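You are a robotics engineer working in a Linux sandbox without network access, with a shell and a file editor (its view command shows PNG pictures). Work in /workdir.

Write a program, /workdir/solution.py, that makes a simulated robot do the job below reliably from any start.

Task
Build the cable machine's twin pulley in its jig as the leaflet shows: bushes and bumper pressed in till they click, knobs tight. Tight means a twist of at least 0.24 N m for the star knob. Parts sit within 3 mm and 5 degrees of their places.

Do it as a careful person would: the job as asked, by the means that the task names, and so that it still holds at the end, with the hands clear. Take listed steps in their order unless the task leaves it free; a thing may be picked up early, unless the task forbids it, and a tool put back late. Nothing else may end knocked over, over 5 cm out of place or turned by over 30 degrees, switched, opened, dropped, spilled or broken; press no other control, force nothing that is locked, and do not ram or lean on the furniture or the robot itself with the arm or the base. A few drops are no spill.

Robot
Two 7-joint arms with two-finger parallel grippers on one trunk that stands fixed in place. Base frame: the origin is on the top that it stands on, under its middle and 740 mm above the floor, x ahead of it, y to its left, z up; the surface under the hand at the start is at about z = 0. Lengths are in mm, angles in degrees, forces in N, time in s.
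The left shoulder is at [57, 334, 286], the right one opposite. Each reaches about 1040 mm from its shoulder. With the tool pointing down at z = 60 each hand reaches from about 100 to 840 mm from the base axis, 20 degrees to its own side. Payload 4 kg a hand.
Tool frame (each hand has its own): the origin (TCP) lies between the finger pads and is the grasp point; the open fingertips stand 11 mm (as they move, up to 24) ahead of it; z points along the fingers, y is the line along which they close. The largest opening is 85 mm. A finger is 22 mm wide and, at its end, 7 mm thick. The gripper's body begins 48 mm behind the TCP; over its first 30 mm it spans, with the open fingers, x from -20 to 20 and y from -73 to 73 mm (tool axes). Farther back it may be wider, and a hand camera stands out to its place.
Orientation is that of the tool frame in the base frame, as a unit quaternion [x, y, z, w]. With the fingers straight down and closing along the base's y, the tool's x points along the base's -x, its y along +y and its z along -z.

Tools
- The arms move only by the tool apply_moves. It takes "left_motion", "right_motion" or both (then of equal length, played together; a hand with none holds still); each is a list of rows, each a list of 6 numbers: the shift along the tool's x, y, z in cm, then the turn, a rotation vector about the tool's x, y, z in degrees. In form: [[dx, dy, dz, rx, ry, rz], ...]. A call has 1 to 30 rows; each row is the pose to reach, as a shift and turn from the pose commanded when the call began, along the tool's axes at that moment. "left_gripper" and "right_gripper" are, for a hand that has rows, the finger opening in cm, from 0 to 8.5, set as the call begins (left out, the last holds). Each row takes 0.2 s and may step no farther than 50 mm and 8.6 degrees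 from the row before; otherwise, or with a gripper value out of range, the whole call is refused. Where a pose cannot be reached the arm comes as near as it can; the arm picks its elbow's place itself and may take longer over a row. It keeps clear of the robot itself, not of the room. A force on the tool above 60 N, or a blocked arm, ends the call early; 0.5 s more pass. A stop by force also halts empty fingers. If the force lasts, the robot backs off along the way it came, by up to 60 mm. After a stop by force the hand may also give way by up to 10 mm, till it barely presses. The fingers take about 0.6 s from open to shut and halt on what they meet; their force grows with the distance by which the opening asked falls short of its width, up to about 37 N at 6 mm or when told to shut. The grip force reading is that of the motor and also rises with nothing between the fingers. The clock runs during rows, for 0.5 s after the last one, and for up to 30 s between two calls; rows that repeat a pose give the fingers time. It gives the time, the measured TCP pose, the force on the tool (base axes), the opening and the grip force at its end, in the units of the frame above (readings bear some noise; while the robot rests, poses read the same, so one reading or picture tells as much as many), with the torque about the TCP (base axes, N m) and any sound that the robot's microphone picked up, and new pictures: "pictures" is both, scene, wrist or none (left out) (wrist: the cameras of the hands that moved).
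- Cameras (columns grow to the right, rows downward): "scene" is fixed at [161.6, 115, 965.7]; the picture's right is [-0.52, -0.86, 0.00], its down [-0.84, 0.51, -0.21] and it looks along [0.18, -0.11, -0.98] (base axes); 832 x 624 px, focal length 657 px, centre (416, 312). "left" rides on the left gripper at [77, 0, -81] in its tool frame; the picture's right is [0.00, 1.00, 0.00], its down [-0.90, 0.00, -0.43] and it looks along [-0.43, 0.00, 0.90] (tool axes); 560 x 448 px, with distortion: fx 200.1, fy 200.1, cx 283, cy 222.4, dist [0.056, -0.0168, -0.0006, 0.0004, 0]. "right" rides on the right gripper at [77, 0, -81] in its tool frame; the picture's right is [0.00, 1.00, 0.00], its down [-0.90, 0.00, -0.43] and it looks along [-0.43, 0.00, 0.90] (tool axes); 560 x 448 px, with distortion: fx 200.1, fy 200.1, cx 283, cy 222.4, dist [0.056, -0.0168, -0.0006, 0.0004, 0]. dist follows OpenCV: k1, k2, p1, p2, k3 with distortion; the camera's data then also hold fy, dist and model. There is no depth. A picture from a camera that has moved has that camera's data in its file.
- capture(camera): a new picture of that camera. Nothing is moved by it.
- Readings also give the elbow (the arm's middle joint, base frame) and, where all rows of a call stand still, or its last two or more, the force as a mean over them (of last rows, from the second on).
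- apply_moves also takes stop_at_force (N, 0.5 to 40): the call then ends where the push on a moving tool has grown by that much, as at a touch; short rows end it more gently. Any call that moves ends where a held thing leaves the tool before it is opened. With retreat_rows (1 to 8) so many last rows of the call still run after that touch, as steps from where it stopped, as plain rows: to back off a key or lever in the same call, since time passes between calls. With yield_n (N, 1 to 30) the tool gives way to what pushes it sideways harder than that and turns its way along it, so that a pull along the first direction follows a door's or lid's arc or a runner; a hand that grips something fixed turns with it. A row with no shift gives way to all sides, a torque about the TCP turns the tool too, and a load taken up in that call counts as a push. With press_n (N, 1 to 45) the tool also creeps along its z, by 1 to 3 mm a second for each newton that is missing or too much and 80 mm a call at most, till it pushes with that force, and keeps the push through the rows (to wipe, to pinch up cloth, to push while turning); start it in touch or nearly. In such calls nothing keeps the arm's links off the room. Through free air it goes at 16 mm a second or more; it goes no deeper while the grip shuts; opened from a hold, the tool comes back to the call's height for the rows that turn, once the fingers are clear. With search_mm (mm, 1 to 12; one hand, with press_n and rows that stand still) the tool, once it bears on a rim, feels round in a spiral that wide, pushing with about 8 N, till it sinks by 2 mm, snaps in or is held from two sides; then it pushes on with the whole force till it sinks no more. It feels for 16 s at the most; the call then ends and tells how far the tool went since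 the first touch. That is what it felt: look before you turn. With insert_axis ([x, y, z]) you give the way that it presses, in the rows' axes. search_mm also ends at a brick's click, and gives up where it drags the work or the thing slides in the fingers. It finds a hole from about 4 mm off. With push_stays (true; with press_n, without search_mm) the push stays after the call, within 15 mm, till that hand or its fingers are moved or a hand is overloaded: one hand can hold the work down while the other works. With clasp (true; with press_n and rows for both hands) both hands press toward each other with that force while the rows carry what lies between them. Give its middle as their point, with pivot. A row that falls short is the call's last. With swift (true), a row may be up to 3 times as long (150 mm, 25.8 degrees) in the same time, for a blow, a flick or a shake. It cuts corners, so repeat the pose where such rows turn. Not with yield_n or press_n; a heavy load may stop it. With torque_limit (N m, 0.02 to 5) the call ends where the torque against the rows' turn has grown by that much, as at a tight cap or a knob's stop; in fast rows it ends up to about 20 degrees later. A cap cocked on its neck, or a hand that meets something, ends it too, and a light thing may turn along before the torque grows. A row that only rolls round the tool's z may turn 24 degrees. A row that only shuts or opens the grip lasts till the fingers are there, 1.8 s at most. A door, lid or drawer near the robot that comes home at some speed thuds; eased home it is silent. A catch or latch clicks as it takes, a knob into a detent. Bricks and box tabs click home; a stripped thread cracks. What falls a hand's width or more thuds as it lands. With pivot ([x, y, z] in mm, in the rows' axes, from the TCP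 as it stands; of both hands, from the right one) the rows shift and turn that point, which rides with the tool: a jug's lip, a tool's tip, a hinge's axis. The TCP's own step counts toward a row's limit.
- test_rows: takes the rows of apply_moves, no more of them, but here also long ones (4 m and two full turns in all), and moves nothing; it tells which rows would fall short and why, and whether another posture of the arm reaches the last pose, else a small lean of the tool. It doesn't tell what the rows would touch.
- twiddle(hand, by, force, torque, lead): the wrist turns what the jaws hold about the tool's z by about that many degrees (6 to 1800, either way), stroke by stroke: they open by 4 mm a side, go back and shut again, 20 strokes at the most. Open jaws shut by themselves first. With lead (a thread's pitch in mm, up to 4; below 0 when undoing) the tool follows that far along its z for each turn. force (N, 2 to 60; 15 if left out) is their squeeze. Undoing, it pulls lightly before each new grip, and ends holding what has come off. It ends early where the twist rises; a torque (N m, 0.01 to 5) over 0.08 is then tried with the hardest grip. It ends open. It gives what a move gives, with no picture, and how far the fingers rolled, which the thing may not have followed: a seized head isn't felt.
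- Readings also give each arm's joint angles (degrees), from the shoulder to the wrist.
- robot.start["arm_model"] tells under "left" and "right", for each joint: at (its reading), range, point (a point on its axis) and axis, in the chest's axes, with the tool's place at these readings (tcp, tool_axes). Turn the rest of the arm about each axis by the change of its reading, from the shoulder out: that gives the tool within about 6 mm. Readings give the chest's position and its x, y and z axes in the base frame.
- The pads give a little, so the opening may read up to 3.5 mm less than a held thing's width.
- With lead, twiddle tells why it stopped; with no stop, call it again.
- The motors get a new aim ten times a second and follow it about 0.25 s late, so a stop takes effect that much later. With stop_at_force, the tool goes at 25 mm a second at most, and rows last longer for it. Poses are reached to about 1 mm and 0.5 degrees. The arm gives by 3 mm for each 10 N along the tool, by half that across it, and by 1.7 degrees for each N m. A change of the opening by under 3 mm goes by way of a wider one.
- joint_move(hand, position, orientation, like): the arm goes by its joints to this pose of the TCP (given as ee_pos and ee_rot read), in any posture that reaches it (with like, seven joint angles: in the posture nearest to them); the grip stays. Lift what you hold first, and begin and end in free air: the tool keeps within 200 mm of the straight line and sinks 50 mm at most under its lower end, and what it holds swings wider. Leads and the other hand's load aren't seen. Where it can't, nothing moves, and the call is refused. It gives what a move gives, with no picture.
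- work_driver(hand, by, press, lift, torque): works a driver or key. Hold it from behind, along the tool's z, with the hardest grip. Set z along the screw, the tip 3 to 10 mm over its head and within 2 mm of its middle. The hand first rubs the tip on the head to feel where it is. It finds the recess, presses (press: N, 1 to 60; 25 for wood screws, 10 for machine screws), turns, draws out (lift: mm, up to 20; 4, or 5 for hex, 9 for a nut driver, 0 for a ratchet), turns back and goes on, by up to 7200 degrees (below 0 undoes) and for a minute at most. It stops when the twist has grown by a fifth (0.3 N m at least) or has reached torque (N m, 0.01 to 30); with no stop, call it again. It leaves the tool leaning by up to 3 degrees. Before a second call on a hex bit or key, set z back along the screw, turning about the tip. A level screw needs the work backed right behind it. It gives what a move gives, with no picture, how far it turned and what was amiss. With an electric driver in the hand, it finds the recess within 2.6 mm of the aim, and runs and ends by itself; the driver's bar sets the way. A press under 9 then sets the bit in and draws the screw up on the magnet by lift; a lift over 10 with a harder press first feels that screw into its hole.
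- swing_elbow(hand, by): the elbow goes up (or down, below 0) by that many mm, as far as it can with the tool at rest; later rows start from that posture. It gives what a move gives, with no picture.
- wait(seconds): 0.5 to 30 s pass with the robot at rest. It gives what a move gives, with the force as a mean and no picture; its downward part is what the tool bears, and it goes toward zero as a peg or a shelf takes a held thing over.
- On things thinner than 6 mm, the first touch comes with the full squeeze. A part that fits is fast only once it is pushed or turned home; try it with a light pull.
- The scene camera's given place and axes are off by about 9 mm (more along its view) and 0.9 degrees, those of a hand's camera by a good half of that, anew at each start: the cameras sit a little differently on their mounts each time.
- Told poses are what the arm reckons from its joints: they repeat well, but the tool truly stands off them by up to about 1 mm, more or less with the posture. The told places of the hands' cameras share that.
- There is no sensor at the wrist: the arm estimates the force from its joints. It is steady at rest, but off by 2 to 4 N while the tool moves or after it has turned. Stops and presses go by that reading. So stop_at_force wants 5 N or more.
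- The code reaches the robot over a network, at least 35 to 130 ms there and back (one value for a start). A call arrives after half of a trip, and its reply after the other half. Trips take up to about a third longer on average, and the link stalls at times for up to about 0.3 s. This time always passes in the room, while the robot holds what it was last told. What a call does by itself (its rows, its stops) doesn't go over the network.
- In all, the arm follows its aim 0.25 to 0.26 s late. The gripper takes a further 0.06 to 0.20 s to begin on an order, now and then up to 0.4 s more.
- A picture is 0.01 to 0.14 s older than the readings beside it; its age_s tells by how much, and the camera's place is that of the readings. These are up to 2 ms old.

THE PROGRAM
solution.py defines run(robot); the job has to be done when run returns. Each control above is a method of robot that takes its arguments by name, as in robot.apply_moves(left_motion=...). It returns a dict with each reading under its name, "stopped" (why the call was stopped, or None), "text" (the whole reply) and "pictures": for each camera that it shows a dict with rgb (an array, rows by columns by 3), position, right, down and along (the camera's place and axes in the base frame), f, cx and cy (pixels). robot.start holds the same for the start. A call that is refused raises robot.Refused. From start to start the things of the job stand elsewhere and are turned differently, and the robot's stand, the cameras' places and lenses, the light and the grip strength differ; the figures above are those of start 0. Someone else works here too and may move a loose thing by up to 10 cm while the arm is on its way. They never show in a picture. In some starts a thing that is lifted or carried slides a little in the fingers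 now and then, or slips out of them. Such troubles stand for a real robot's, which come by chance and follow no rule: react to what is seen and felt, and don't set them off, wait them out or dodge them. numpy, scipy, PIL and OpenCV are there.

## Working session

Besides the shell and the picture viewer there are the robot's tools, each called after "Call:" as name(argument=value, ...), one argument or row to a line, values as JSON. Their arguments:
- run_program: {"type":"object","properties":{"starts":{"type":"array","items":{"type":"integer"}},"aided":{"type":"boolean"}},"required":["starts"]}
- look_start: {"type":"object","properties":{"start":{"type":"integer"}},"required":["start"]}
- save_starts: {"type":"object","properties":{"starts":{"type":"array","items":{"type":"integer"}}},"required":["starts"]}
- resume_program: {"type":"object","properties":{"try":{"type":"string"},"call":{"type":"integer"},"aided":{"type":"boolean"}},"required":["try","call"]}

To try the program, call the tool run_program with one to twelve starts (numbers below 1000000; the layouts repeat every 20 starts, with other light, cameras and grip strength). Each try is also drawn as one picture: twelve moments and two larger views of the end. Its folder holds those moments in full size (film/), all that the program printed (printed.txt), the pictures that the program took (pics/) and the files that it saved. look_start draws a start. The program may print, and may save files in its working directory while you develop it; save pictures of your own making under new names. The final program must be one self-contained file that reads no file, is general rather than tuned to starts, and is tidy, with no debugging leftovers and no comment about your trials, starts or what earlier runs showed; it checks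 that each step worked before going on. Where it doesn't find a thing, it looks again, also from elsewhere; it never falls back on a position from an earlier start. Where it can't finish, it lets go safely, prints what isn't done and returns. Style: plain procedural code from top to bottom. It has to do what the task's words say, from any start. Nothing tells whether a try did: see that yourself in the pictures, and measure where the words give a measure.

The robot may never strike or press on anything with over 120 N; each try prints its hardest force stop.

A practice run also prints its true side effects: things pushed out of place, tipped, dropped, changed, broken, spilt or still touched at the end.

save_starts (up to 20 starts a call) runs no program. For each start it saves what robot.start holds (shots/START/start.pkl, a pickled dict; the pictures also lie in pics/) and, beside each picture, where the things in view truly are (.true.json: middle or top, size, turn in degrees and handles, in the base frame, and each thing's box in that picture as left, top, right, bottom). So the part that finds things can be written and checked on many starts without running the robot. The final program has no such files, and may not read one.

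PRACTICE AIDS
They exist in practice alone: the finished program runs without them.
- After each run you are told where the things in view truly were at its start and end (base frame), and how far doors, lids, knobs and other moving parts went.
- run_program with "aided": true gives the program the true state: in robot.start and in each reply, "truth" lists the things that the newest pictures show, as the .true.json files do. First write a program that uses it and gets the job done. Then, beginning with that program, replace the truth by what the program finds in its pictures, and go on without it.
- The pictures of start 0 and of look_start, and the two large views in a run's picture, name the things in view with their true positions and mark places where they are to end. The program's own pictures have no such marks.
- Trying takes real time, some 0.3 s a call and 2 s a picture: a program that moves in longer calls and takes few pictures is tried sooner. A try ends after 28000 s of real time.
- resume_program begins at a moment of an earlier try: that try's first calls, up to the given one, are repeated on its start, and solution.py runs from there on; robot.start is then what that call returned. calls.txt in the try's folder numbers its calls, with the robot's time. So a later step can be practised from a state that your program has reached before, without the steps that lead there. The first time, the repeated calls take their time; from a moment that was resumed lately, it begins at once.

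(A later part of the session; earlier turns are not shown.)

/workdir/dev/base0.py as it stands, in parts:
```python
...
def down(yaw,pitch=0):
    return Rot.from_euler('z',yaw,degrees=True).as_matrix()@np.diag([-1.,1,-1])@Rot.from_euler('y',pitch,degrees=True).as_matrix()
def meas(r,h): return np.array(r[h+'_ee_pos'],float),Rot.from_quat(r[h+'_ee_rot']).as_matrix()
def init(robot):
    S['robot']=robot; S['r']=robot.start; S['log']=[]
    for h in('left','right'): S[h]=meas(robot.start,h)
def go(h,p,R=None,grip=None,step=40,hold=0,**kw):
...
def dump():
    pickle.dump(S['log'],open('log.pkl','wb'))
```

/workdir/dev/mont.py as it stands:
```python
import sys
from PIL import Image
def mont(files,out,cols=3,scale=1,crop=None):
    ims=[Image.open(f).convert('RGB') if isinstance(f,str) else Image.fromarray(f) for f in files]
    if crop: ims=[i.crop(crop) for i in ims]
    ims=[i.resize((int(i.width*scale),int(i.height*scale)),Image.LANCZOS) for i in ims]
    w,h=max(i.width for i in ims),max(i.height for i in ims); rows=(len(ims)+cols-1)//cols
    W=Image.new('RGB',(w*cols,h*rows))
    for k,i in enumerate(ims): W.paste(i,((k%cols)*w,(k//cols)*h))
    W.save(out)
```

View /workdir/v/a.png

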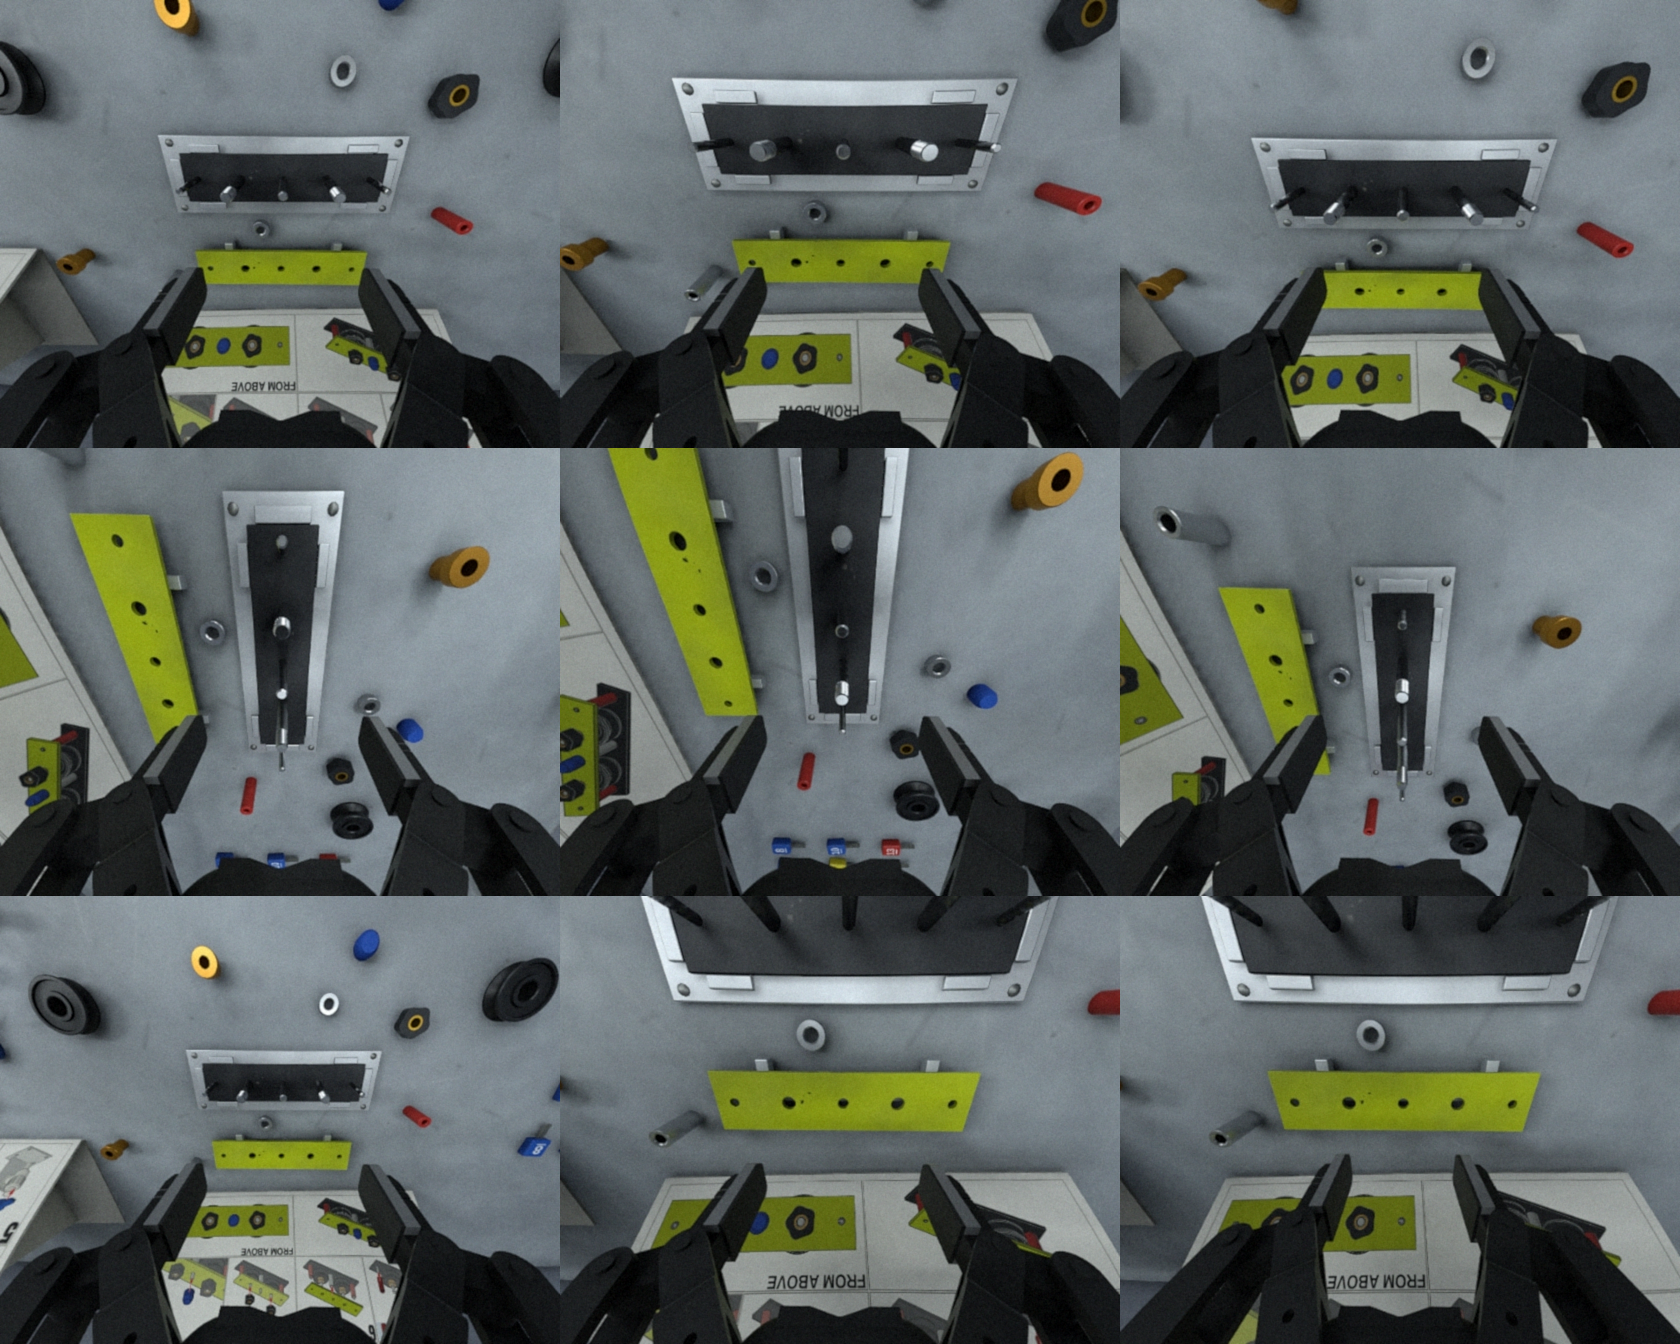

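View /workdir/v/b.png

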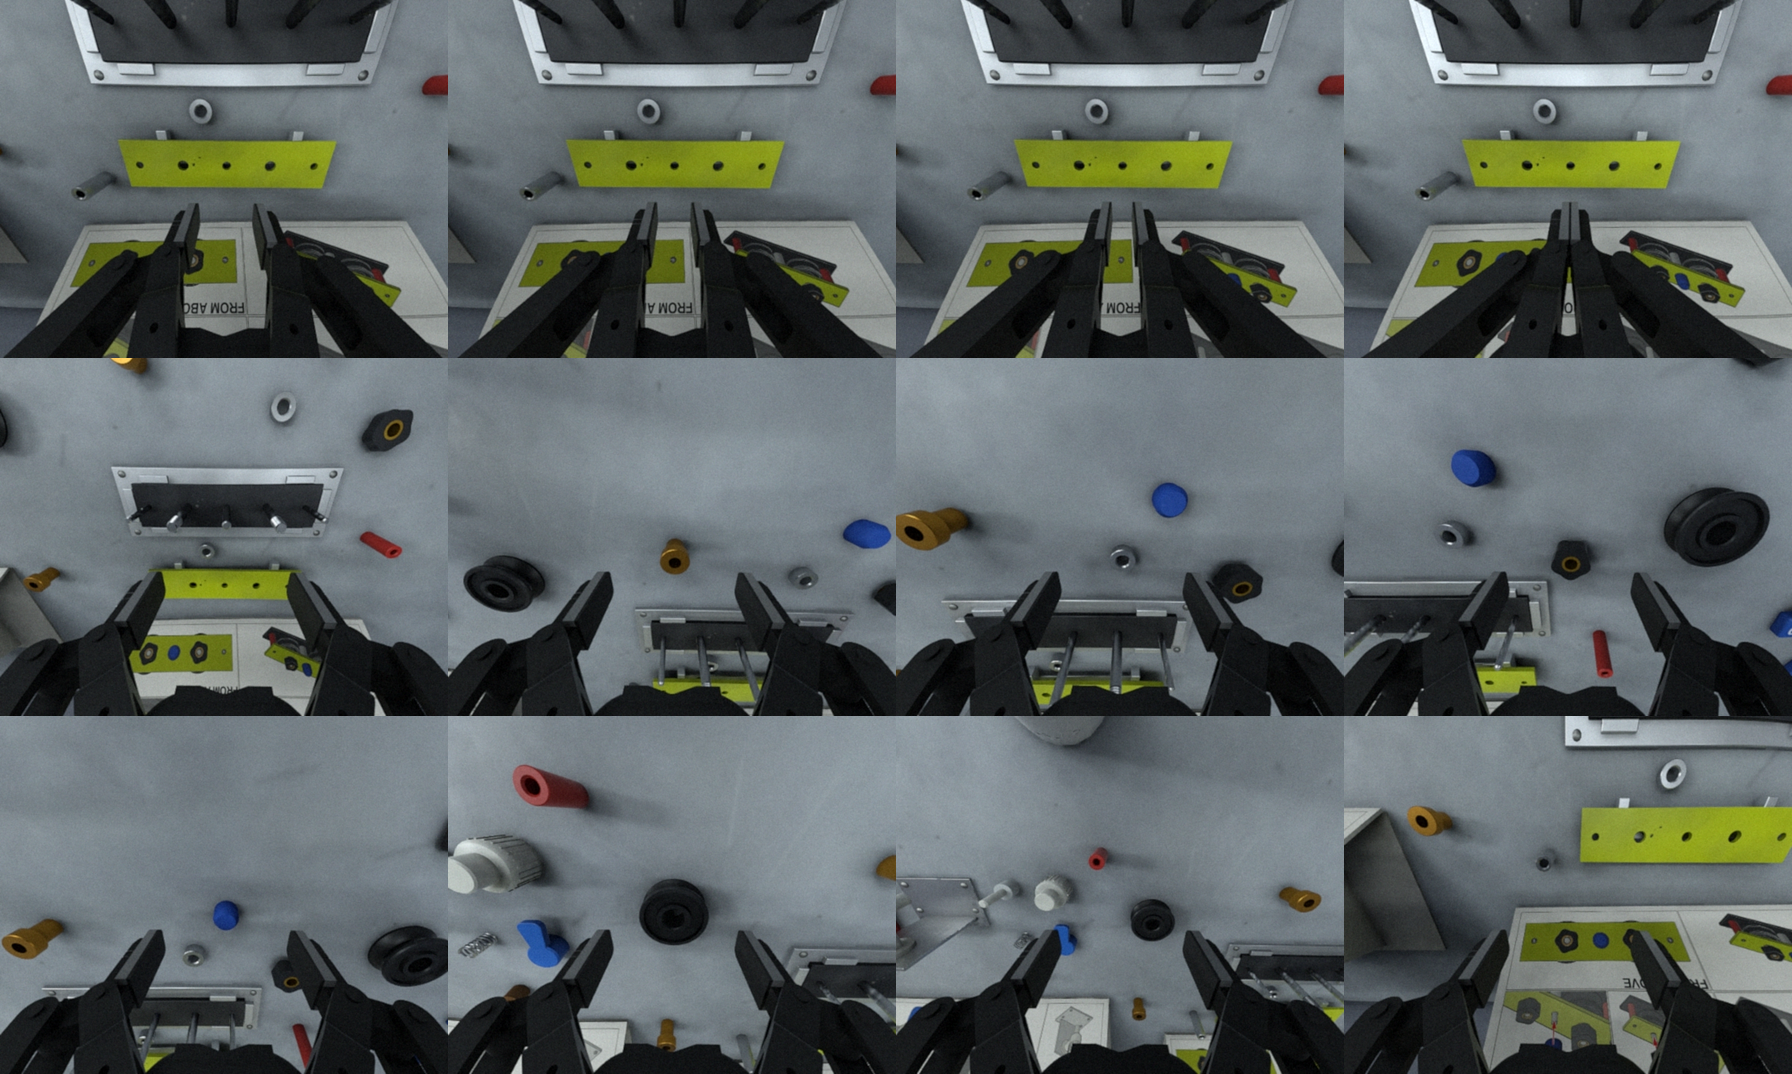

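```bash
cd /workdir; cat > dev/vis0.py <<'E'
import numpy as np, cv2, json, glob
from PIL import Image
from scipy.spatial.transform import Rotation as Rot
from scipy.optimize import least_squares
from scipy.ndimage import map_coordinates
def load(f):
    c=json.load(open(f.replace('.png','.json'))); c['rgb']=np.array(Image.open(f).convert('RGB')); return c
def campose(c,d=np.zeros(6)):
    R=np.array([c['right'],c['down'],c['along']],float).T
    u,_,v=np.linalg.svd(R); R=u@v
    return np.array(c['position'])+R@d[:3], R@Rot.from_rotvec(d[3:],degrees=True).as_matrix()
def proj(c,P,d=np.zeros(6)):
    p,R=campose(c,d); Q=(np.asarray(P,float)-p)@R
    x,y=Q[...,0]/Q[...,2],Q[...,1]/Q[...,2]
    if 'dist' in c:
        k1,k2,p1,p2,k3=c['dist']; r=x*x+y*y; g=1+r*(k1+r*(k2+r*k3))
        x,y=x*g+2*p1*x*y+p2*(r+2*x*x), y*g+p1*(r+2*y*y)+2*p2*x*y
    return np.stack([c['f']*x+c['cx'],c.get('fy',c['f'])*y+c['cy']],-1)
def ortho(c,x0,x1,y0,y1,z,res,d=np.zeros(6)):
    X,Y=np.meshgrid(np.arange(x1,x0,-res),np.arange(y1,y0,-res),indexing='ij')
    uv=proj(c,np.stack([X,Y,X*0+z],-1),d).astype(np.float32)
    return cv2.remap(c['rgb'],uv[...,0],uv[...,1],cv2.INTER_CUBIC)
def edges(img,uv,uv2,reach,sign=1):
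    n=uv2-uv; n/=np.linalg.norm(n,axis=1)[:,None]
    t=np.arange(-reach-1,reach+1.01,.25)
    S=uv[:,None]+t[None,:,None]*n[:,None]
    v=map_coordinates(img,[S[...,1],S[...,0]],order=1,mode='nearest')
    g=sign*(v[:,8:]-v[:,:-8]); tt=t[4:-4]
    k=g.argmax(1); k=np.clip(k,1,len(tt)-2); i=np.arange(len(k))
    w=np.clip(g-0.5*g[i,k][:,None],0,None)*(np.abs(tt[None]-tt[k][:,None])<2)
    off=(w*tt).sum(1)/(w.sum(1)+1e-9)
    return uv+off[:,None]*n,n,g[i,k]
E
cat > dev/cal0.py <<'E'
import sys; sys.path.insert(0,'dev')
from vis0 import *
from mont import mont
fs=sorted(glob.glob('runs/002_start0/pics/*right.png'))
C=[load(fs[i]) for i in (1,2,3,4,5,6,7,8,14,21)]
# params: d6, cover x y yaw z L W, holes a b, frame x y yaw z L W, hole radii
x=np.r_[np.zeros(6),491,7,0,17,210,50,45,90,376,10,0,10,210,50,3.5,5.5,4.5]
def model(x):
    out=[]
    def rect(cx,cy,yaw,z,L,W):
        s=np.linspace(-.47,.47,40); t=np.linspace(-.4,.4,10)
        P=np.r_[np.c_[s*0+W/2,s*L],np.c_[s*0-W/2,s*L],np.c_[t*W,t*0+L/2],np.c_[t*W,t*0-L/2]]
        N=np.r_[np.tile([1,0],(40,1)),np.tile([-1,0],(40,1)),np.tile([0,1],(10,1)),np.tile([0,-1],(10,1))]
        return P,N
    def put(P,N,cx,cy,yaw,z):
        R=Rot.from_euler('z',yaw,degrees=True).as_matrix()
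        return np.c_[P,P[:,0]*0]@R.T+[cx,cy,z],np.c_[N,N[:,0]*0]@R.T
    P,N=rect(*x[6:12])
    a=np.linspace(0,2*np.pi,12,endpoint=False); cs=np.c_[np.cos(a),np.sin(a)]
    for y,r in((-x[13],x[20]),(-x[12],x[21]),(0,x[22]),(x[12],x[21]),(x[13],x[20])):
        P=np.r_[P,cs*r+[0,y]]; N=np.r_[N,-cs]
    out.append(put(P,N,*x[6:10]))
    out.append(put(*rect(*x[14:20]),*x[14:18]))
    return out
for reach in (10,6,3,2,2):
    obs=[]
    M=model(x)
    for c in C:
        f=c['rgb'].astype(np.float32); g=f.mean(2)
        Y=(f[...,0]+f[...,1])/2-f[...,2]
        for m,(P,N) in enumerate(M):
            cp=campose(c,x[:6])[0]
            facing=((cp-P)*N).sum(1)>0
            uv=proj(c,P,x[:6]); T=np.cross(N,[0,0,1]); t=proj(c,P+.1*T,x[:6])-uv; n=np.c_[-t[:,1],t[:,0]]
            n*=np.sign((n*(proj(c,P+.1*N,x[:6])-uv)).sum(1))[:,None]
            q,n,s=edges(Y if m==0 else g,uv,uv+n,reach,-1 if m==0 else 1)
            ok=(s>20)&~facing&(uv[:,0]>5)&(uv[:,0]<555)&(uv[:,1]>5)&(uv[:,1]<262)
            ok2=(s>20)&facing&(uv[:,0]>5)&(uv[:,0]<555)&(uv[:,1]>5)&(uv[:,1]<262)
            if m==0: ok2[100:]=False
            obs.append((c,m,ok,q,n,0)); 
            if m==0: obs.append((c,m,ok2,q,n,5))
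    def res(x):
        M=model(x)
        return np.concatenate([((proj(c,M[m][0][ok]-[0,0,dz],x[:6])-q[ok])*n[ok]).sum(1) for c,m,ok,q,n,dz in obs])
    r=least_squares(res,x,loss='cauchy',f_scale=.5); x=r.x
    print(x.round(2),np.median(abs(r.fun)).round(2),len(r.fun))
np.save('dev/d0.npy',x[:6])
d=x[:6]
mont([ortho(C[i],330,420,-125,145,z,.2,d) for i,z in((1,10),(1,71),(2,71))],'v/a.png',1)
E
python3 dev/cal0.py
```

```text
[ 1.9300e+00  1.2930e+01 -2.7560e+01 -5.1000e-01 -5.0000e-01 -3.8000e-01
  4.8992e+02  7.4500e+00 -1.6000e-01  5.4050e+01  2.1109e+02  5.0920e+01
  4.5800e+01  9.0500e+01  3.7509e+02  1.0240e+01 -0.0000e+00  4.5710e+01
  2.1364e+02  5.1740e+01  3.1800e+00  5.1800e+00  4.2800e+00] 0.2 1263
[ 1.6100e+00  1.4750e+01 -3.1260e+01 -4.9000e-01 -4.1000e-01 -3.8000e-01
  4.8995e+02  7.5000e+00 -1.4000e-01  5.8060e+01  2.1116e+02  5.0900e+01
  4.5930e+01  9.0710e+01  3.7513e+02  1.0350e+01  3.0000e-02  4.9710e+01
  2.1384e+02  5.1760e+01  3.7200e+00  5.4700e+00  4.4400e+00] 0.19 1245
[ 1.8900e+00 -1.2930e+01  2.6530e+01 -5.4000e-01 -5.0000e-01 -3.6000e-01
  4.8996e+02  7.3600e+00 -1.4000e-01 -5.6600e+00  2.1091e+02  5.0270e+01
  4.5930e+01  9.0650e+01  3.7500e+02  1.0190e+01 -3.0000e-02 -1.3550e+01
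  2.1302e+02  5.1520e+01  3.9100e+00  5.6500e+00  4.6100e+00] 0.23 1239
[ 1.7700e+00 -1.8250e+01  3.6940e+01 -6.2000e-01 -4.8000e-01 -3.5000e-01
  4.9059e+02  7.4000e+00 -1.5000e-01 -1.7370e+01  2.1109e+02  4.8970e+01
  4.6080e+01  9.0800e+01  3.7497e+02  1.0180e+01 -3.0000e-02 -2.5350e+01
  2.1316e+02  5.1610e+01  4.4100e+00  6.0900e+00  4.9700e+00] 0.21 1236
[ 1.8300e+00 -1.1300e+01  2.3310e+01 -4.8000e-01 -5.0000e-01 -3.9000e-01
  4.9041e+02  7.2500e+00 -1.4000e-01 -1.7900e+00  2.1064e+02  4.8990e+01
  4.5890e+01  9.0620e+01  3.7501e+02  1.0160e+01  1.0000e-02 -1.0580e+01
  2.1361e+02  5.1720e+01  4.3600e+00  6.1300e+00  5.0800e+00] 0.24 1160
```

View /workdir/v/a.png

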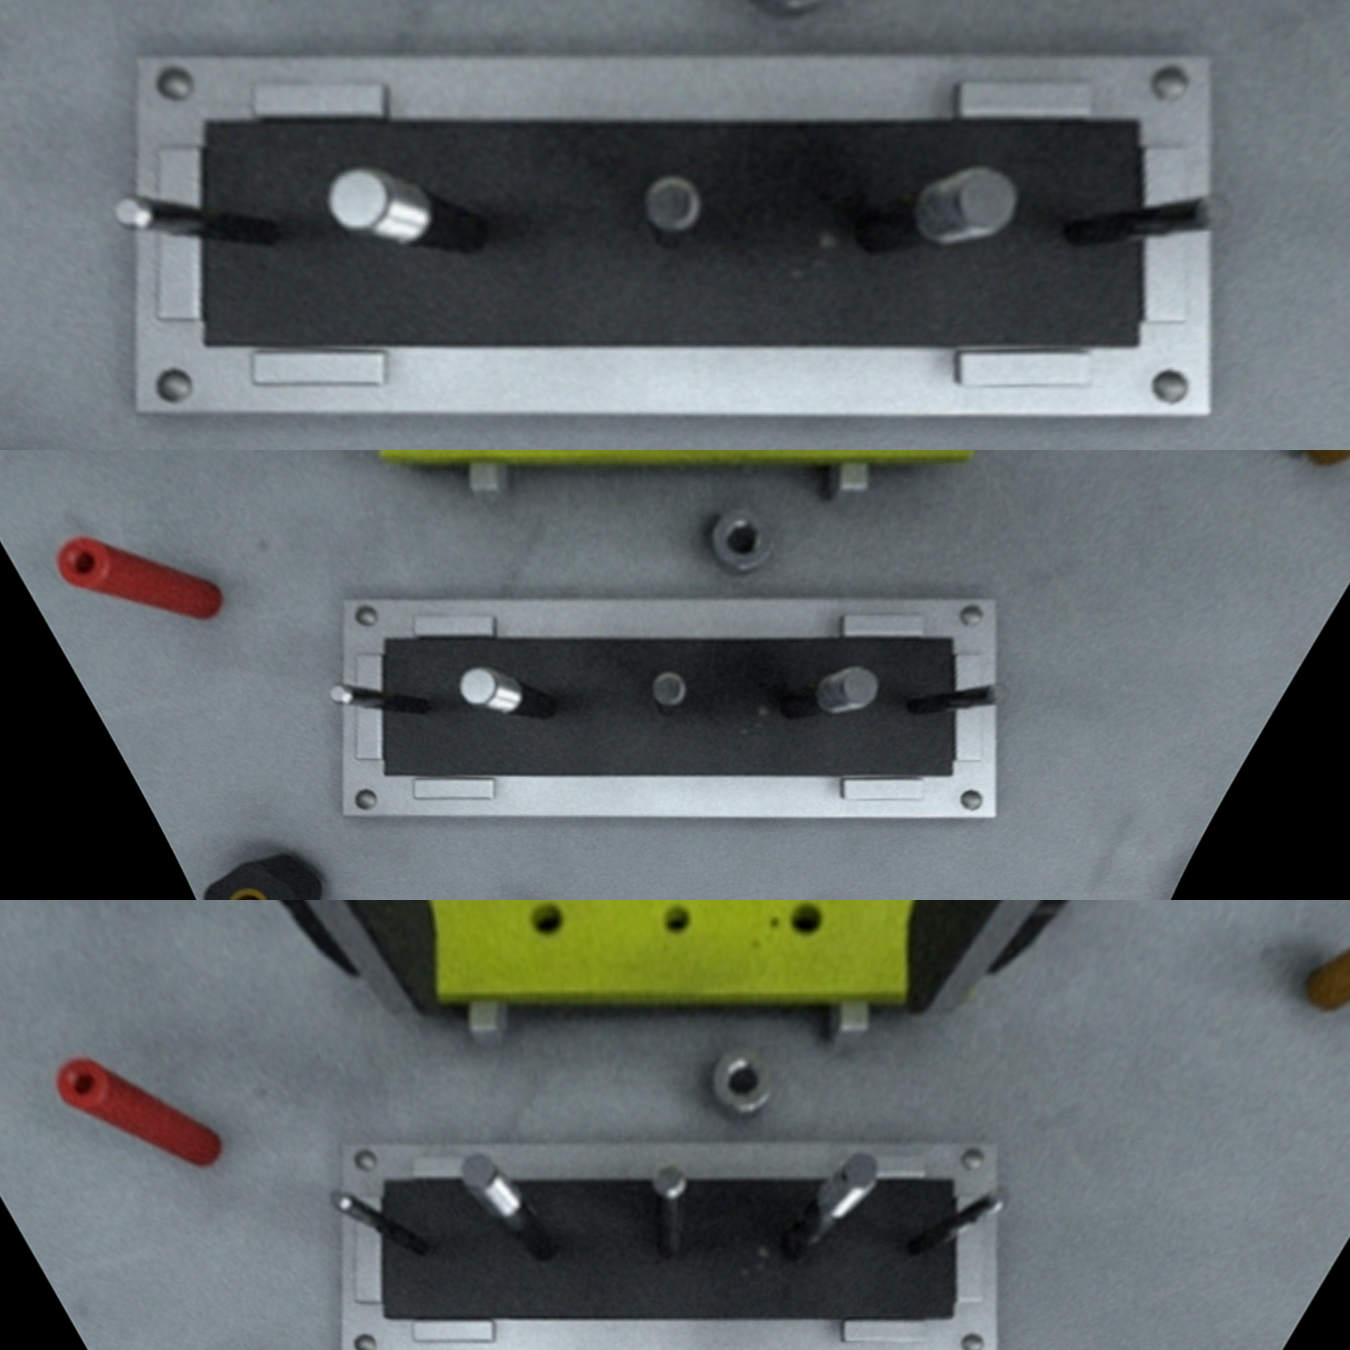

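```bash
cd /workdir; sed -i 's/        return np.concatenate(\[((proj(c,M\[m\]\[0\]\[ok\]-\[0,0,dz\],x\[:6\])-q\[ok\])\*n\[ok\]).sum(1) for c,m,ok,q,n,dz in obs\])/        return np.concatenate([((proj(c,M[m][0][ok]-[0,0,dz],x[:6])-q[ok])*n[ok]).sum(1) for c,m,ok,q,n,dz in obs]+[[(x[9]-17)*30]])/; s/loss=.cauchy./loss="soft_l1"/; s/^from vis0 import \*/from vis0 import *\nnp.set_printoptions(suppress=True,linewidth=200)/' dev/cal0.py
sed -i '$d' dev/cal0.py; cat >> dev/cal0.py <<'E'
C=[load(f) for f in fs]
def o(i,cx,cy,z,h,res):
    im=ortho(C[i],cx-h,cx+h,cy-h,cy+h,z,res,d); im=np.clip(im*1.5,0,255).astype(np.uint8)
    for k in range(-30,31,5):
        p=int((h-k)/res); cv2.line(im,(p,0),(p,8 if k%10 else 16),(255,255,0),1); cv2.line(im,(0,p),(8 if k%10 else 16,p),(255,255,0),1)
    return im
mont([o(15,250,-68,28,20,.125),o(16,284,61,10,20,.125),o(17,303,158,18,20,.125),o(18,233,94,18,20,.125),o(19,290,-236,20,32,.2),o(21,513,-135,39,20,.125),o(19,202,-302,39,20,.125),o(16,250,-68,28,30,.1875),
 o(2,376,55,71,20,.125),o(3,376,55,71,20,.125),o(2,376,10,64,20,.125),o(3,376,10,64,20,.125),o(2,376,100,56,20,.125),o(3,376,100,56,20,.125),o(17,275,264,20,32,.2),o(16,233,94,18,20,.125)],'v/a.png',4)
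E
python3 dev/cal0.py
```

```text
[  1.69  -2.95   5.71  -0.5   -0.46  -0.27 489.91   7.36  -0.26  17.   211.19  50.91  45.82  90.5  375.02  10.3   -0.09   8.54 213.96  51.99   3.08   5.13   4.16] 0.23 1264
[  1.57  -2.96   5.84  -0.5   -0.42  -0.31 489.86   7.37  -0.22  17.   211.1   50.86  45.93  90.71 375.04  10.33  -0.05   8.68 213.78  51.87   3.71   5.48   4.45] 0.21 1248
[  1.95  -3.16   6.22  -0.54  -0.53  -0.33 489.95   7.32  -0.19  17.   210.77  50.36  45.87  90.58 375.04  10.24  -0.08   9.07 212.88  51.65   3.89   5.63   4.58] 0.26 1241
[  2.25  -3.29   6.86  -0.51  -0.61  -0.35 490.06   7.19  -0.17  17.   210.23  49.4   45.77  90.37 375.05  10.15  -0.08   8.59 212.64  51.59   4.17   5.89   4.86] 0.33 1237
[  2.26  -3.25   7.16  -0.44  -0.63  -0.38 490.01   7.07  -0.21  17.   209.94  49.13  45.67  90.26 375.04  10.09  -0.05   8.09 212.88  51.63   4.25   5.98   4.97] 0.33 1198
```

View /workdir/v/a.png

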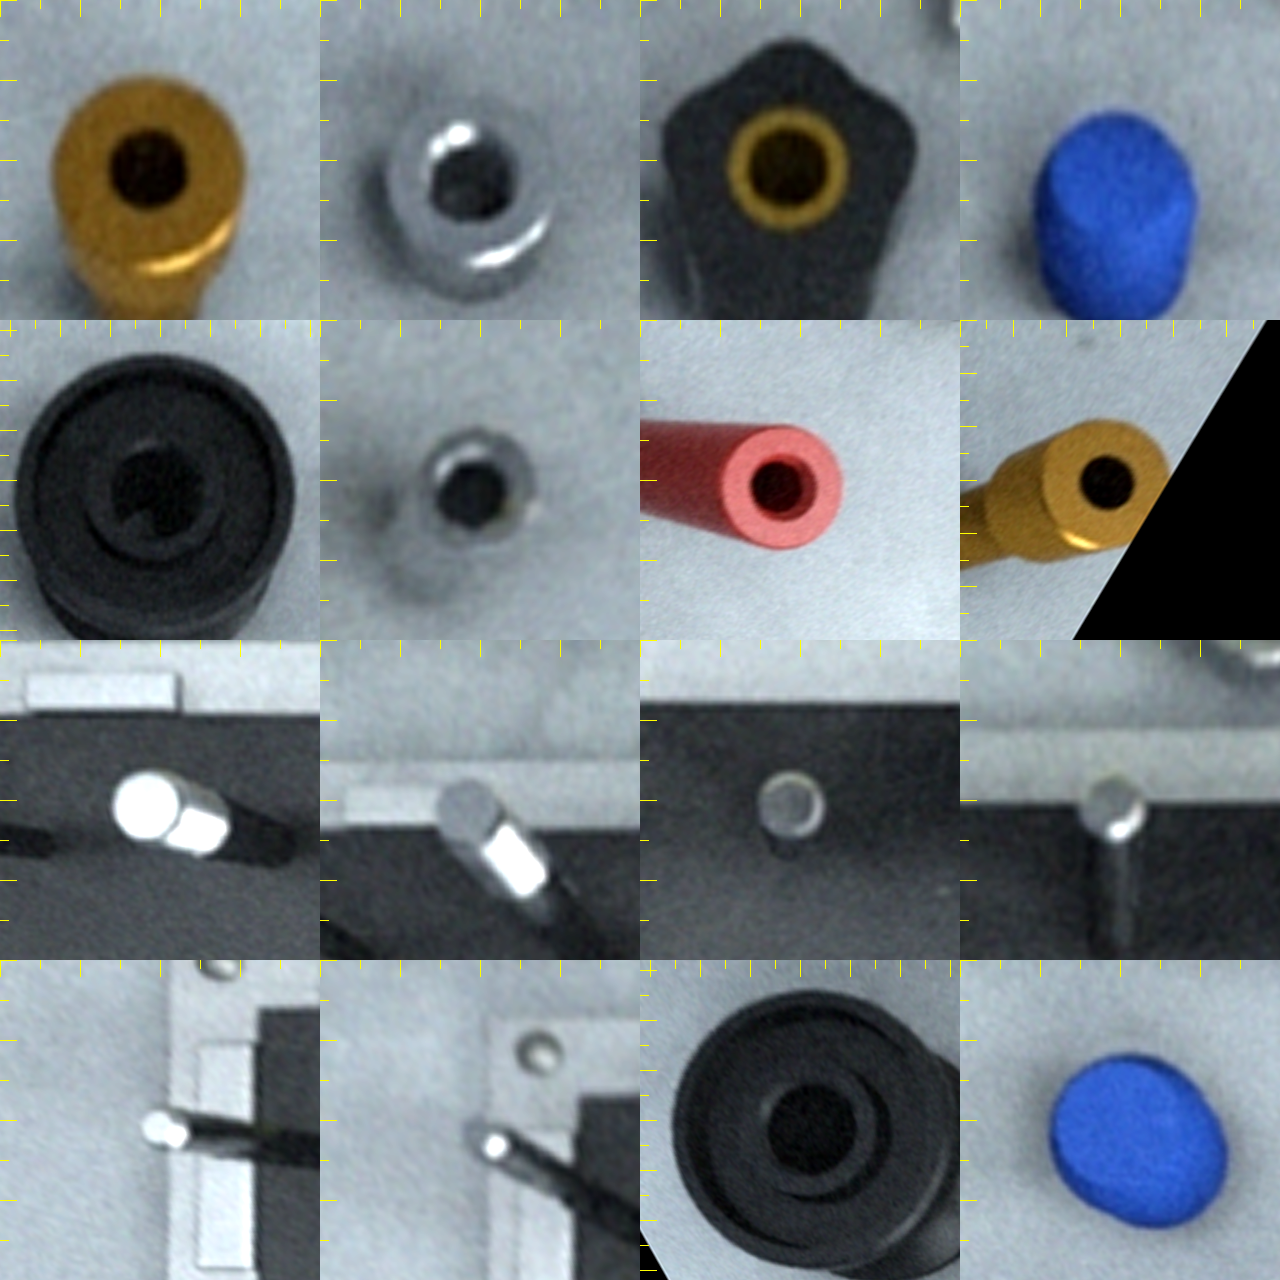

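```bash
cd /workdir; python3 -c "
import pickle,numpy as np
from scipy.spatial.transform import Rotation as Rot
L=pickle.load(open('runs/002_start0/log.pkl','rb'))
for h,p,R,r in L[:20]:
    if 'right' in r['pictures']:
        c=r['pictures']['right']; Rc=np.array([c['right'],c['down'],c['along']]).T; Rt=Rot.from_quat(r['right_ee_rot']).as_matrix()
        print((Rt.T@(c['position']-r['right_ee_pos'])).round(2),(Rt.T@Rc)[:,2].round(4),r['right_joint angles'],r.get('right joints allow a turn about the tool\'s z of'))
print(L[0][3].keys()); print(L[0][3]['truth'] if 'truth' in L[0][3] else None)
print([r['text'][-400:] for h,p,R,r in L if abs(p[0]-202)<1][0])
" | cut -c1-1200
cat > dev/e2.py <<'E'
def brief(r):
    print('   >>',[l for l in r['text'].split('\n') if not l.startswith(('left_','right_','chest','time_s','truth'))])
def tip(w): return 11+np.sqrt(57.1**2-(w/2-5.1)**2)-43.1
def sync(h): S[h]=meas(S['r'],h)
def press(h,n,rows=5,**kw):
    r=S['robot'].apply_moves(**{h+'_motion':[[0]*6]*rows},press_n=n,**kw); S['r']=r
    print('press',r['time_s'],r[h+'_ee_pos'],r[h+'_ft_force'],r[h+'_opening']); brief(r); sync(h); S['log'].append((h,None,None,r)); return r
def pick(h,p,w,zt,yaw):
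    go(h,[p[0],p[1],130],down(yaw),grip=w+14)
    go(h,[p[0],p[1],zt+tip(w)],hold=2,pictures='wrist')
    go(h,S[h][0],grip=0,hold=3,pictures='wrist')
    go(h,[p[0],p[1],130])
def run(robot):
    init(robot)
    h='right'
    go(h,[300,-120,60],down(-90),grip=0)
    go(h,[300,-120,30]); r=go(h,[300,-120,15],stop_at_force=5,step=2); brief(r)
    r=press(h,5); r=press(h,15)
    go(h,[300,-120,130]); go(h,[300,-120,130],grip=57,hold=3); 
    go(h,[300,-120,26]); r=go(h,[300,-120,12],stop_at_force=5,step=2); r=press(h,5)
    go(h,[300,-120,130])
    for p,y,off in(([439,-18],-36,0),([284,61],56,2.5)):
        pick(h,p,21,2,0)
        go(h,[376+off,y,130],down(-90))
        go(h,[376+off,y,71+tip(21)+1],hold=2,pictures='wrist')
        r=go(h,[376+off,y,71+tip(21)-14],stop_at_force=6,step=3,pictures='wrist'); brief(r)
        if r['stopped']: press(h,8,search_mm=4,pictures='wrist')
        q=S[h][0].copy(); q[2]=8+tip(21)
        r=go(h,q,stop_at_force=8,step=5,pictures='wrist'); brief(r)
        press(h,5)
        go(h,S[h][0],grip=32,hold=3,pictures='wrist')
        q=S[h][0].copy(); q[2]=130; go(h,q,pictures='both')
    dump()
E
cat dev/base0.py dev/e2.py > solution.py
```

```text
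[ 77.7    0.44 -81.5 ] [-4.298e-01 -5.000e-04  9.030e-01] [22.0, 38.0, -37.2, 92.2, 25.8, 58.7, 113.0] [360.0, -90.0]
[ 77.9    0.84 -81.6 ] [-4.297e-01 -3.000e-04  9.030e-01] [21.2, 44.0, -35.0, 88.8, 28.6, 56.3, 115.2] [360.0, -80.0]
[ 78.     0.64 -81.8 ] [-4.303e-01 -3.000e-04  9.026e-01] [23.0, 41.0, -35.4, 95.0, 28.4, 53.2, 110.8] [360.0, -90.0]
[ 76.18   0.82 -81.71] [-0.4294  0.0011  0.9031] [9.0, 56.3, -70.4, 97.8, 56.7, 69.4, 175.4] [360.0, -10.0]
[ 76.18   0.82 -81.81] [-0.4293  0.0011  0.9032] [15.5, 58.1, -68.8, 90.7, 56.3, 71.6, 175.5] [360.0, 0.0]
[ 75.88   0.62 -81.61] [-0.4302  0.0012  0.9027] [1.8, 55.5, -73.5, 104.1, 58.0, 68.5, 175.5] [360.0, -10.0]
[ 77.84   0.9  -81.56] [-4.289e-01 -5.000e-04  9.034e-01] [13.2, 38.8, -57.0, 90.9, 34.2, 69.3, 103.0] [360.0, -100.0]
[ 77.64   0.4  -81.76] [-4.289e-01 -4.000e-04  9.034e-01] [12.5, 55.3, -50.1, 77.7, 43.4, 66.7, 112.8] [360.0, -70.0]
[ 77.64   0.3  -81.76] [-4.291e-01 -3.000e-04  9.033e-01] [12.5, 55.3, -50.1, 77.8, 43.5, 66.7, 112.7] [360.0, -70.0]
[ 77.64   0.3  -81.76] [-4.291e-01 -3.000e-04  9.033e-01] [12.5, 55.3, -50.1, 77.8, 43.5, 66.7, 112.7] [360.0, -70.0]
[ 77.64   0.4  -81.76] [-4.291e-01 -3.000e-04  9.033e-01] [12.5, 55.3, -50.1, 77.8, 43.5, 66.7, 112.7] [360.0, -70.0]
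[ 77.64   0.3  -81.76] [-4.292e-01 -3.000e-04  9.033e-01] [12.5, 55.3, -50.1, 77.8, 43.5, 66.7, 112.7] [360.0, -70.0]
[ 77.64   0.4  -81.76] [-4.291e-01 -3.000e-04  9.033e-01] [12.5, 55.3, -50.1, 77.8, 43.5, 66.7, 112.7] [360.0, -70.0]
[ 77.84   0.88 -81.56] [-4.298e-01  6.000e-04  9.029e-01] [14.6, 46.2, -52.0, 94.0, 41.0, 60.6, 100.7] [360.0, -90.0]
[ 77.54   0.58 -81.96] [-0.4293 -0.      0.9032] [20.0, 37.6, -47.5, 127.1, 49.7, 36.3, 75.5] [360.0, -120.0]
[ 77.54   0.68 -81.86] [-4.299e-01 -1.000e-04  9.029e-01] [31.8, 49.5, -45.5, 103.8, 47.3, 47.9, 78.6] [350.0, -110.0]
dict_keys(['stopped', 'text', 'time_s', 'left_ee_pos', 'left_ee_rot', 'left_ft_force', 'left_mean force', 'left_ft_torque', 'left_opening', 'left_finger_force', 'left_joint angles', 'left_elbow', 'right_ee_pos', 'right_ee_rot', 'right_ft_force', 'right_mean force', 'right_ft_torque', 'right_opening', 'right_finger_force', 'right_joint angles', 'right_elbow', "right joints allow a turn about the tool's z of", 'chest position', 'chest axes', 'truth', 'pictures'])
[{'name': 'short spacer', 'centre': [439.0, -18.0, 5.0], 'size': [22.0, 21.0, 10.0], 'yaw': 80.0, 'tilt': 0, 'foot_top_z': [0.0, 10.0]}, {'name': 'pulley wheel', 'centre': [275.0, 264.0, 10.0], 'size': [58.0, 57.0, 20.0], 'yaw': 68.0, 'tilt': 0, 'foot_top_z': [0.0, 20.0]}, {'name': 'cable guard', 'centre': [419.0, 192.0, 20.0], 'size': [16.0, 15.0, 39.0], 'yaw': 159.0, 'tilt': 0, 'foot_top_z': [0.0, 39.0]}, {'name': 'short spacer', 'centre': [284.0, 61.0, 5.0], 'size': [22.0, 21.0, 10.0], 'yaw': -29.0, 'tilt': 0, 'foot_top_z': [0.0, 10.0]}, {'name': 'pulley wheel', 'centre': [290.0, -236.0, 10.0], 'size': [58.0, 57.0, 20.0], 'yaw': 27.0, 'tilt': 0, 'foot_top_z': [0.0, 20.0]}, {'name': 'cable guard', 'centre': [202.0, -302.0, 20.0], 'size': [16.0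, 15.0, 39.0], 'yaw': -155.0, 'tilt': 0, 'foot_top_z': [0.0, 39.0]}, {'name': 'long spacer', 'centre': [513.0, -135.0, 20.0], 'size': [16.0, 15.0, 39.0], 'yaw': 155.0, 'tilt': 0, 'foot_top_z': [0.0, 39.0]}, {'name': 'cover plate', 'centre': [491.0, 7.0, 15.0], 'size': [212.0, 52.0, 5.0], 'yaw': -90.0, 'tilt': 0, 'foot_top_z': [12.0, 17.0]}, {'name': 'brass bush', 'centre': [250.0, -68.0, 14.0], 'size': [25.0, 24.0, 28.0], 'yaw': -29.0, 'tilt
es: [-48.8, 28.7, -86.2, 144.9, 44.6, 42.6, 107.3]
right_elbow: [180.8, -484.9, 658.0]
right hand out of reach, approached as far as the arm can: row 2 (row 2: joint 4 at its end (1 is at the shoulder); short by 7.0 mm and 0.0 degrees)
right joints allow a turn about the tool's z of: [320.0, -110.0]
chest position: [-0.1, -0.0, 285.9]
chest axes: [[1.0, 0.0, 0.0], [0.0, 1.0, 0.0], [0.0, 0.0, 1.0]]
```

Call:
run_program(
  starts=[0],
  aided=true,
)

```text
start 0: the program ran to its end; ended at 64 s after 34 calls; force stops 0; side effects: none; picture: runs/003_start0/film.png
truly, at the start (base frame, mm): short spacer middle [439.0, -18.0, 5.0], turned 80.0 degrees; pulley wheel middle [275.0, 264.0, 10.0], turned 68.0 degrees; cable guard middle [419.0, 192.0, 20.0], turned 159.0 degrees; short spacer middle [284.0, 61.0, 5.0], turned -29.0 degrees; pulley wheel middle [290.0, -236.0, 10.0], turned 27.0 degrees; cable guard middle [202.0, -302.0, 20.0], turned -155.0 degrees; long spacer middle [513.0, -135.0, 20.0], turned 155.0 degrees; cover plate middle [491.0, 7.0, 15.0], turned -90.0 degrees; brass bush middle [250.0, -68.0, 14.0], turned -29.0 degrees; star knob middle [303.0, 158.0, 9.0], turned 142.0 degrees; brass bush middle [479.0, -245.0, 14.0], turned -62.0 degrees; star knob middle [167.0, 256.0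, 9.0], turned -53.0 degrees; rubber bumper middle [233.0, 94.0, 9.0], turned 171.0 degrees; locker eight key middle [464.0, 390.0, 6.0], turned -92.0 degrees; pulley frame middle [376.0, 10.0, 38.0], turned -90.0 degrees; locker ten key middle [374.0, 390.0, 6.0], turned -85.0 degrees
truly, at the end (base frame, mm): short spacer middle [377.0, -36.0, 15.0], turned -12.0 degrees; pulley wheel middle [275.0, 264.0, 10.0], turned 68.0 degrees; cable guard middle [419.0, 192.0, 20.0], turned 159.0 degrees; short spacer middle [376.0, 56.0, 15.0], turned -125.0 degrees; pulley wheel middle [290.0, -236.0, 10.0], turned 27.0 degrees; cable guard middle [202.0, -302.0, 20.0], turned -155.0 degrees; long spacer middle [513.0, -135.0, 20.0], turned 155.0 degrees; cover plate middle [491.0, 7.0, 15.0], turned -90.0 degrees; brass bush middle [250.0, -68.0, 14.0], turned -29.0 degrees; star knob middle [303.0, 158.0, 9.0], turned 142.0 degrees; brass bush middle [479.0, -245.0, 14.0], turned -62.0 degrees; star knob middle [167.0, 256.0, 9.0], turned -53.0 degrees; rubber bumper middle [233.0, 94.0, 9.0], turned 171.0 degrees; pulley frame middle [376.0, 10.0, 38.0], turned -90.0 degrees; pulley leaflet middle [673.0, 30.0, 133.0], turned -88.0 degrees; locker eight key middle [464.0, 390.0, 6.0], turned -92.0 degrees
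.3 [376.5, -36.4, 34.9] [-0.2, -0.6, 3.7] 21.5
   >> ["right joints allow a turn about the tool's z of: [280.0, -190.0]"]
right t 37.0 cmd [376.5 -36.4  34.9] err [ 0.  -0.2 -1.1] [-0.    0.   -0.49] F [0.3, -0.5, 0.8] open 32.5 0.1 stop None
right t 38.4 cmd [376.5 -36.4 130. ] err [-0.4 -0.8 -1.3] [-0.    0.   -0.49] F [1.1, -0.5, 0.7] open 32.5 0.0 stop None
right t 41.4 cmd [284.  61. 130.] err [-0.1  0.6 -1.2] [-0.11  0.   -0.11] F [-3.1, 0.3, 6.5] open 35.1 0.0 stop None
right t 43.1 cmd [284.   61.   26.7] err [-0.4  0.  -1.7] [-0.11  0.   -0.34] F [-3.2, -1.0, 5.9] open 35.1 0.0 stop None
right t 44.9 cmd [284.   61.   26.7] err [-0.3 -0.1 -1.6] [-0.11  0.   -0.34] F [-3.1, -0.9, 5.8] open 21.5 37.2 stop None
right t 46.5 cmd [284.  61. 130.] err [-0.3  0.6 -1.6] [-0.11  0.   -0.34] F [-1.2, 0.0, 5.2] open 21.5 36.8 stop None
right t 49.8 cmd [378.5  56.  130. ] err [ 0.1 -0.2 -1.5] [-0.16 -0.32 -0.16] F [0.3, -0.1, 0.6] open 21.5 37.2 stop None
right t 51.1 cmd [378.5  56.   96.7] err [ 0.  -0.1 -0.9] [ 0.   -0.16 -0.16] F [-0.1, 0.1, 1.2] open 21.2 36.8 stop None
right t 52.3 cmd [378.5  56.   81.7] err [-0.2 -0.4 13.6] [ 0.   -0.16 -0.32] F [-1.0, 0.4, -0.7] open 21.2 36.9 stop stopped in row 3 (right hand): the force on the tool changed by as much as was asked; the commanded pose now lies on the row's line, as far along as the tool got
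   >> ["right joints allow a turn about the tool's z of: [260.0, -180.0]", "stopped in row 3 (right hand): the force on the tool changed by as much as was asked; the commanded pose now lies on the row's line, as far along as the tool got"]
press 58.0 [376.3, 55.6, 34.4] [-0.4, -1.0, 0.3] 21.2
   >> ["right joints allow a turn about the tool's z of: [260.0, -190.0]", 'the right tool went since the first touch: [-1.1, 0.4, -60.1]', 'stopped in row 5 (right hand): it sank and bears again, or is held from two sides; the commanded pose is now the measured one']
right t 58.8 cmd [376.3  55.6  32.7] err [0.2 0.1 1.6] [-0.08 -0.08 -0.08] F [-1.0, -1.1, 4.1] open 21.2 36.7 stop None
   >> ["right joints allow a turn about the tool's z of: [260.0, -190.0]"]
press 60.5 [376.5, 55.8, 34.3] [-1.5, -1.5, 6.3] 21.2
   >> ["right joints allow a turn about the tool's z of: [260.0, -190.0]"]
right t 62.5 cmd [376.5  55.8  34.3] err [ 0.  -0.1  0. ] [ 0.08  0.08 -0.  ] F [-0.2, -0.1, 0.1] open 31.9 0.0 stop None
right t 63.8 cmd [376.5  55.8 130. ] err [ 0.2 -0.1 -2.2] [ 0.16 -0.   -0.  ] F [0.7, 0.9, -0.9] open 31.9 0.0 stop None
```

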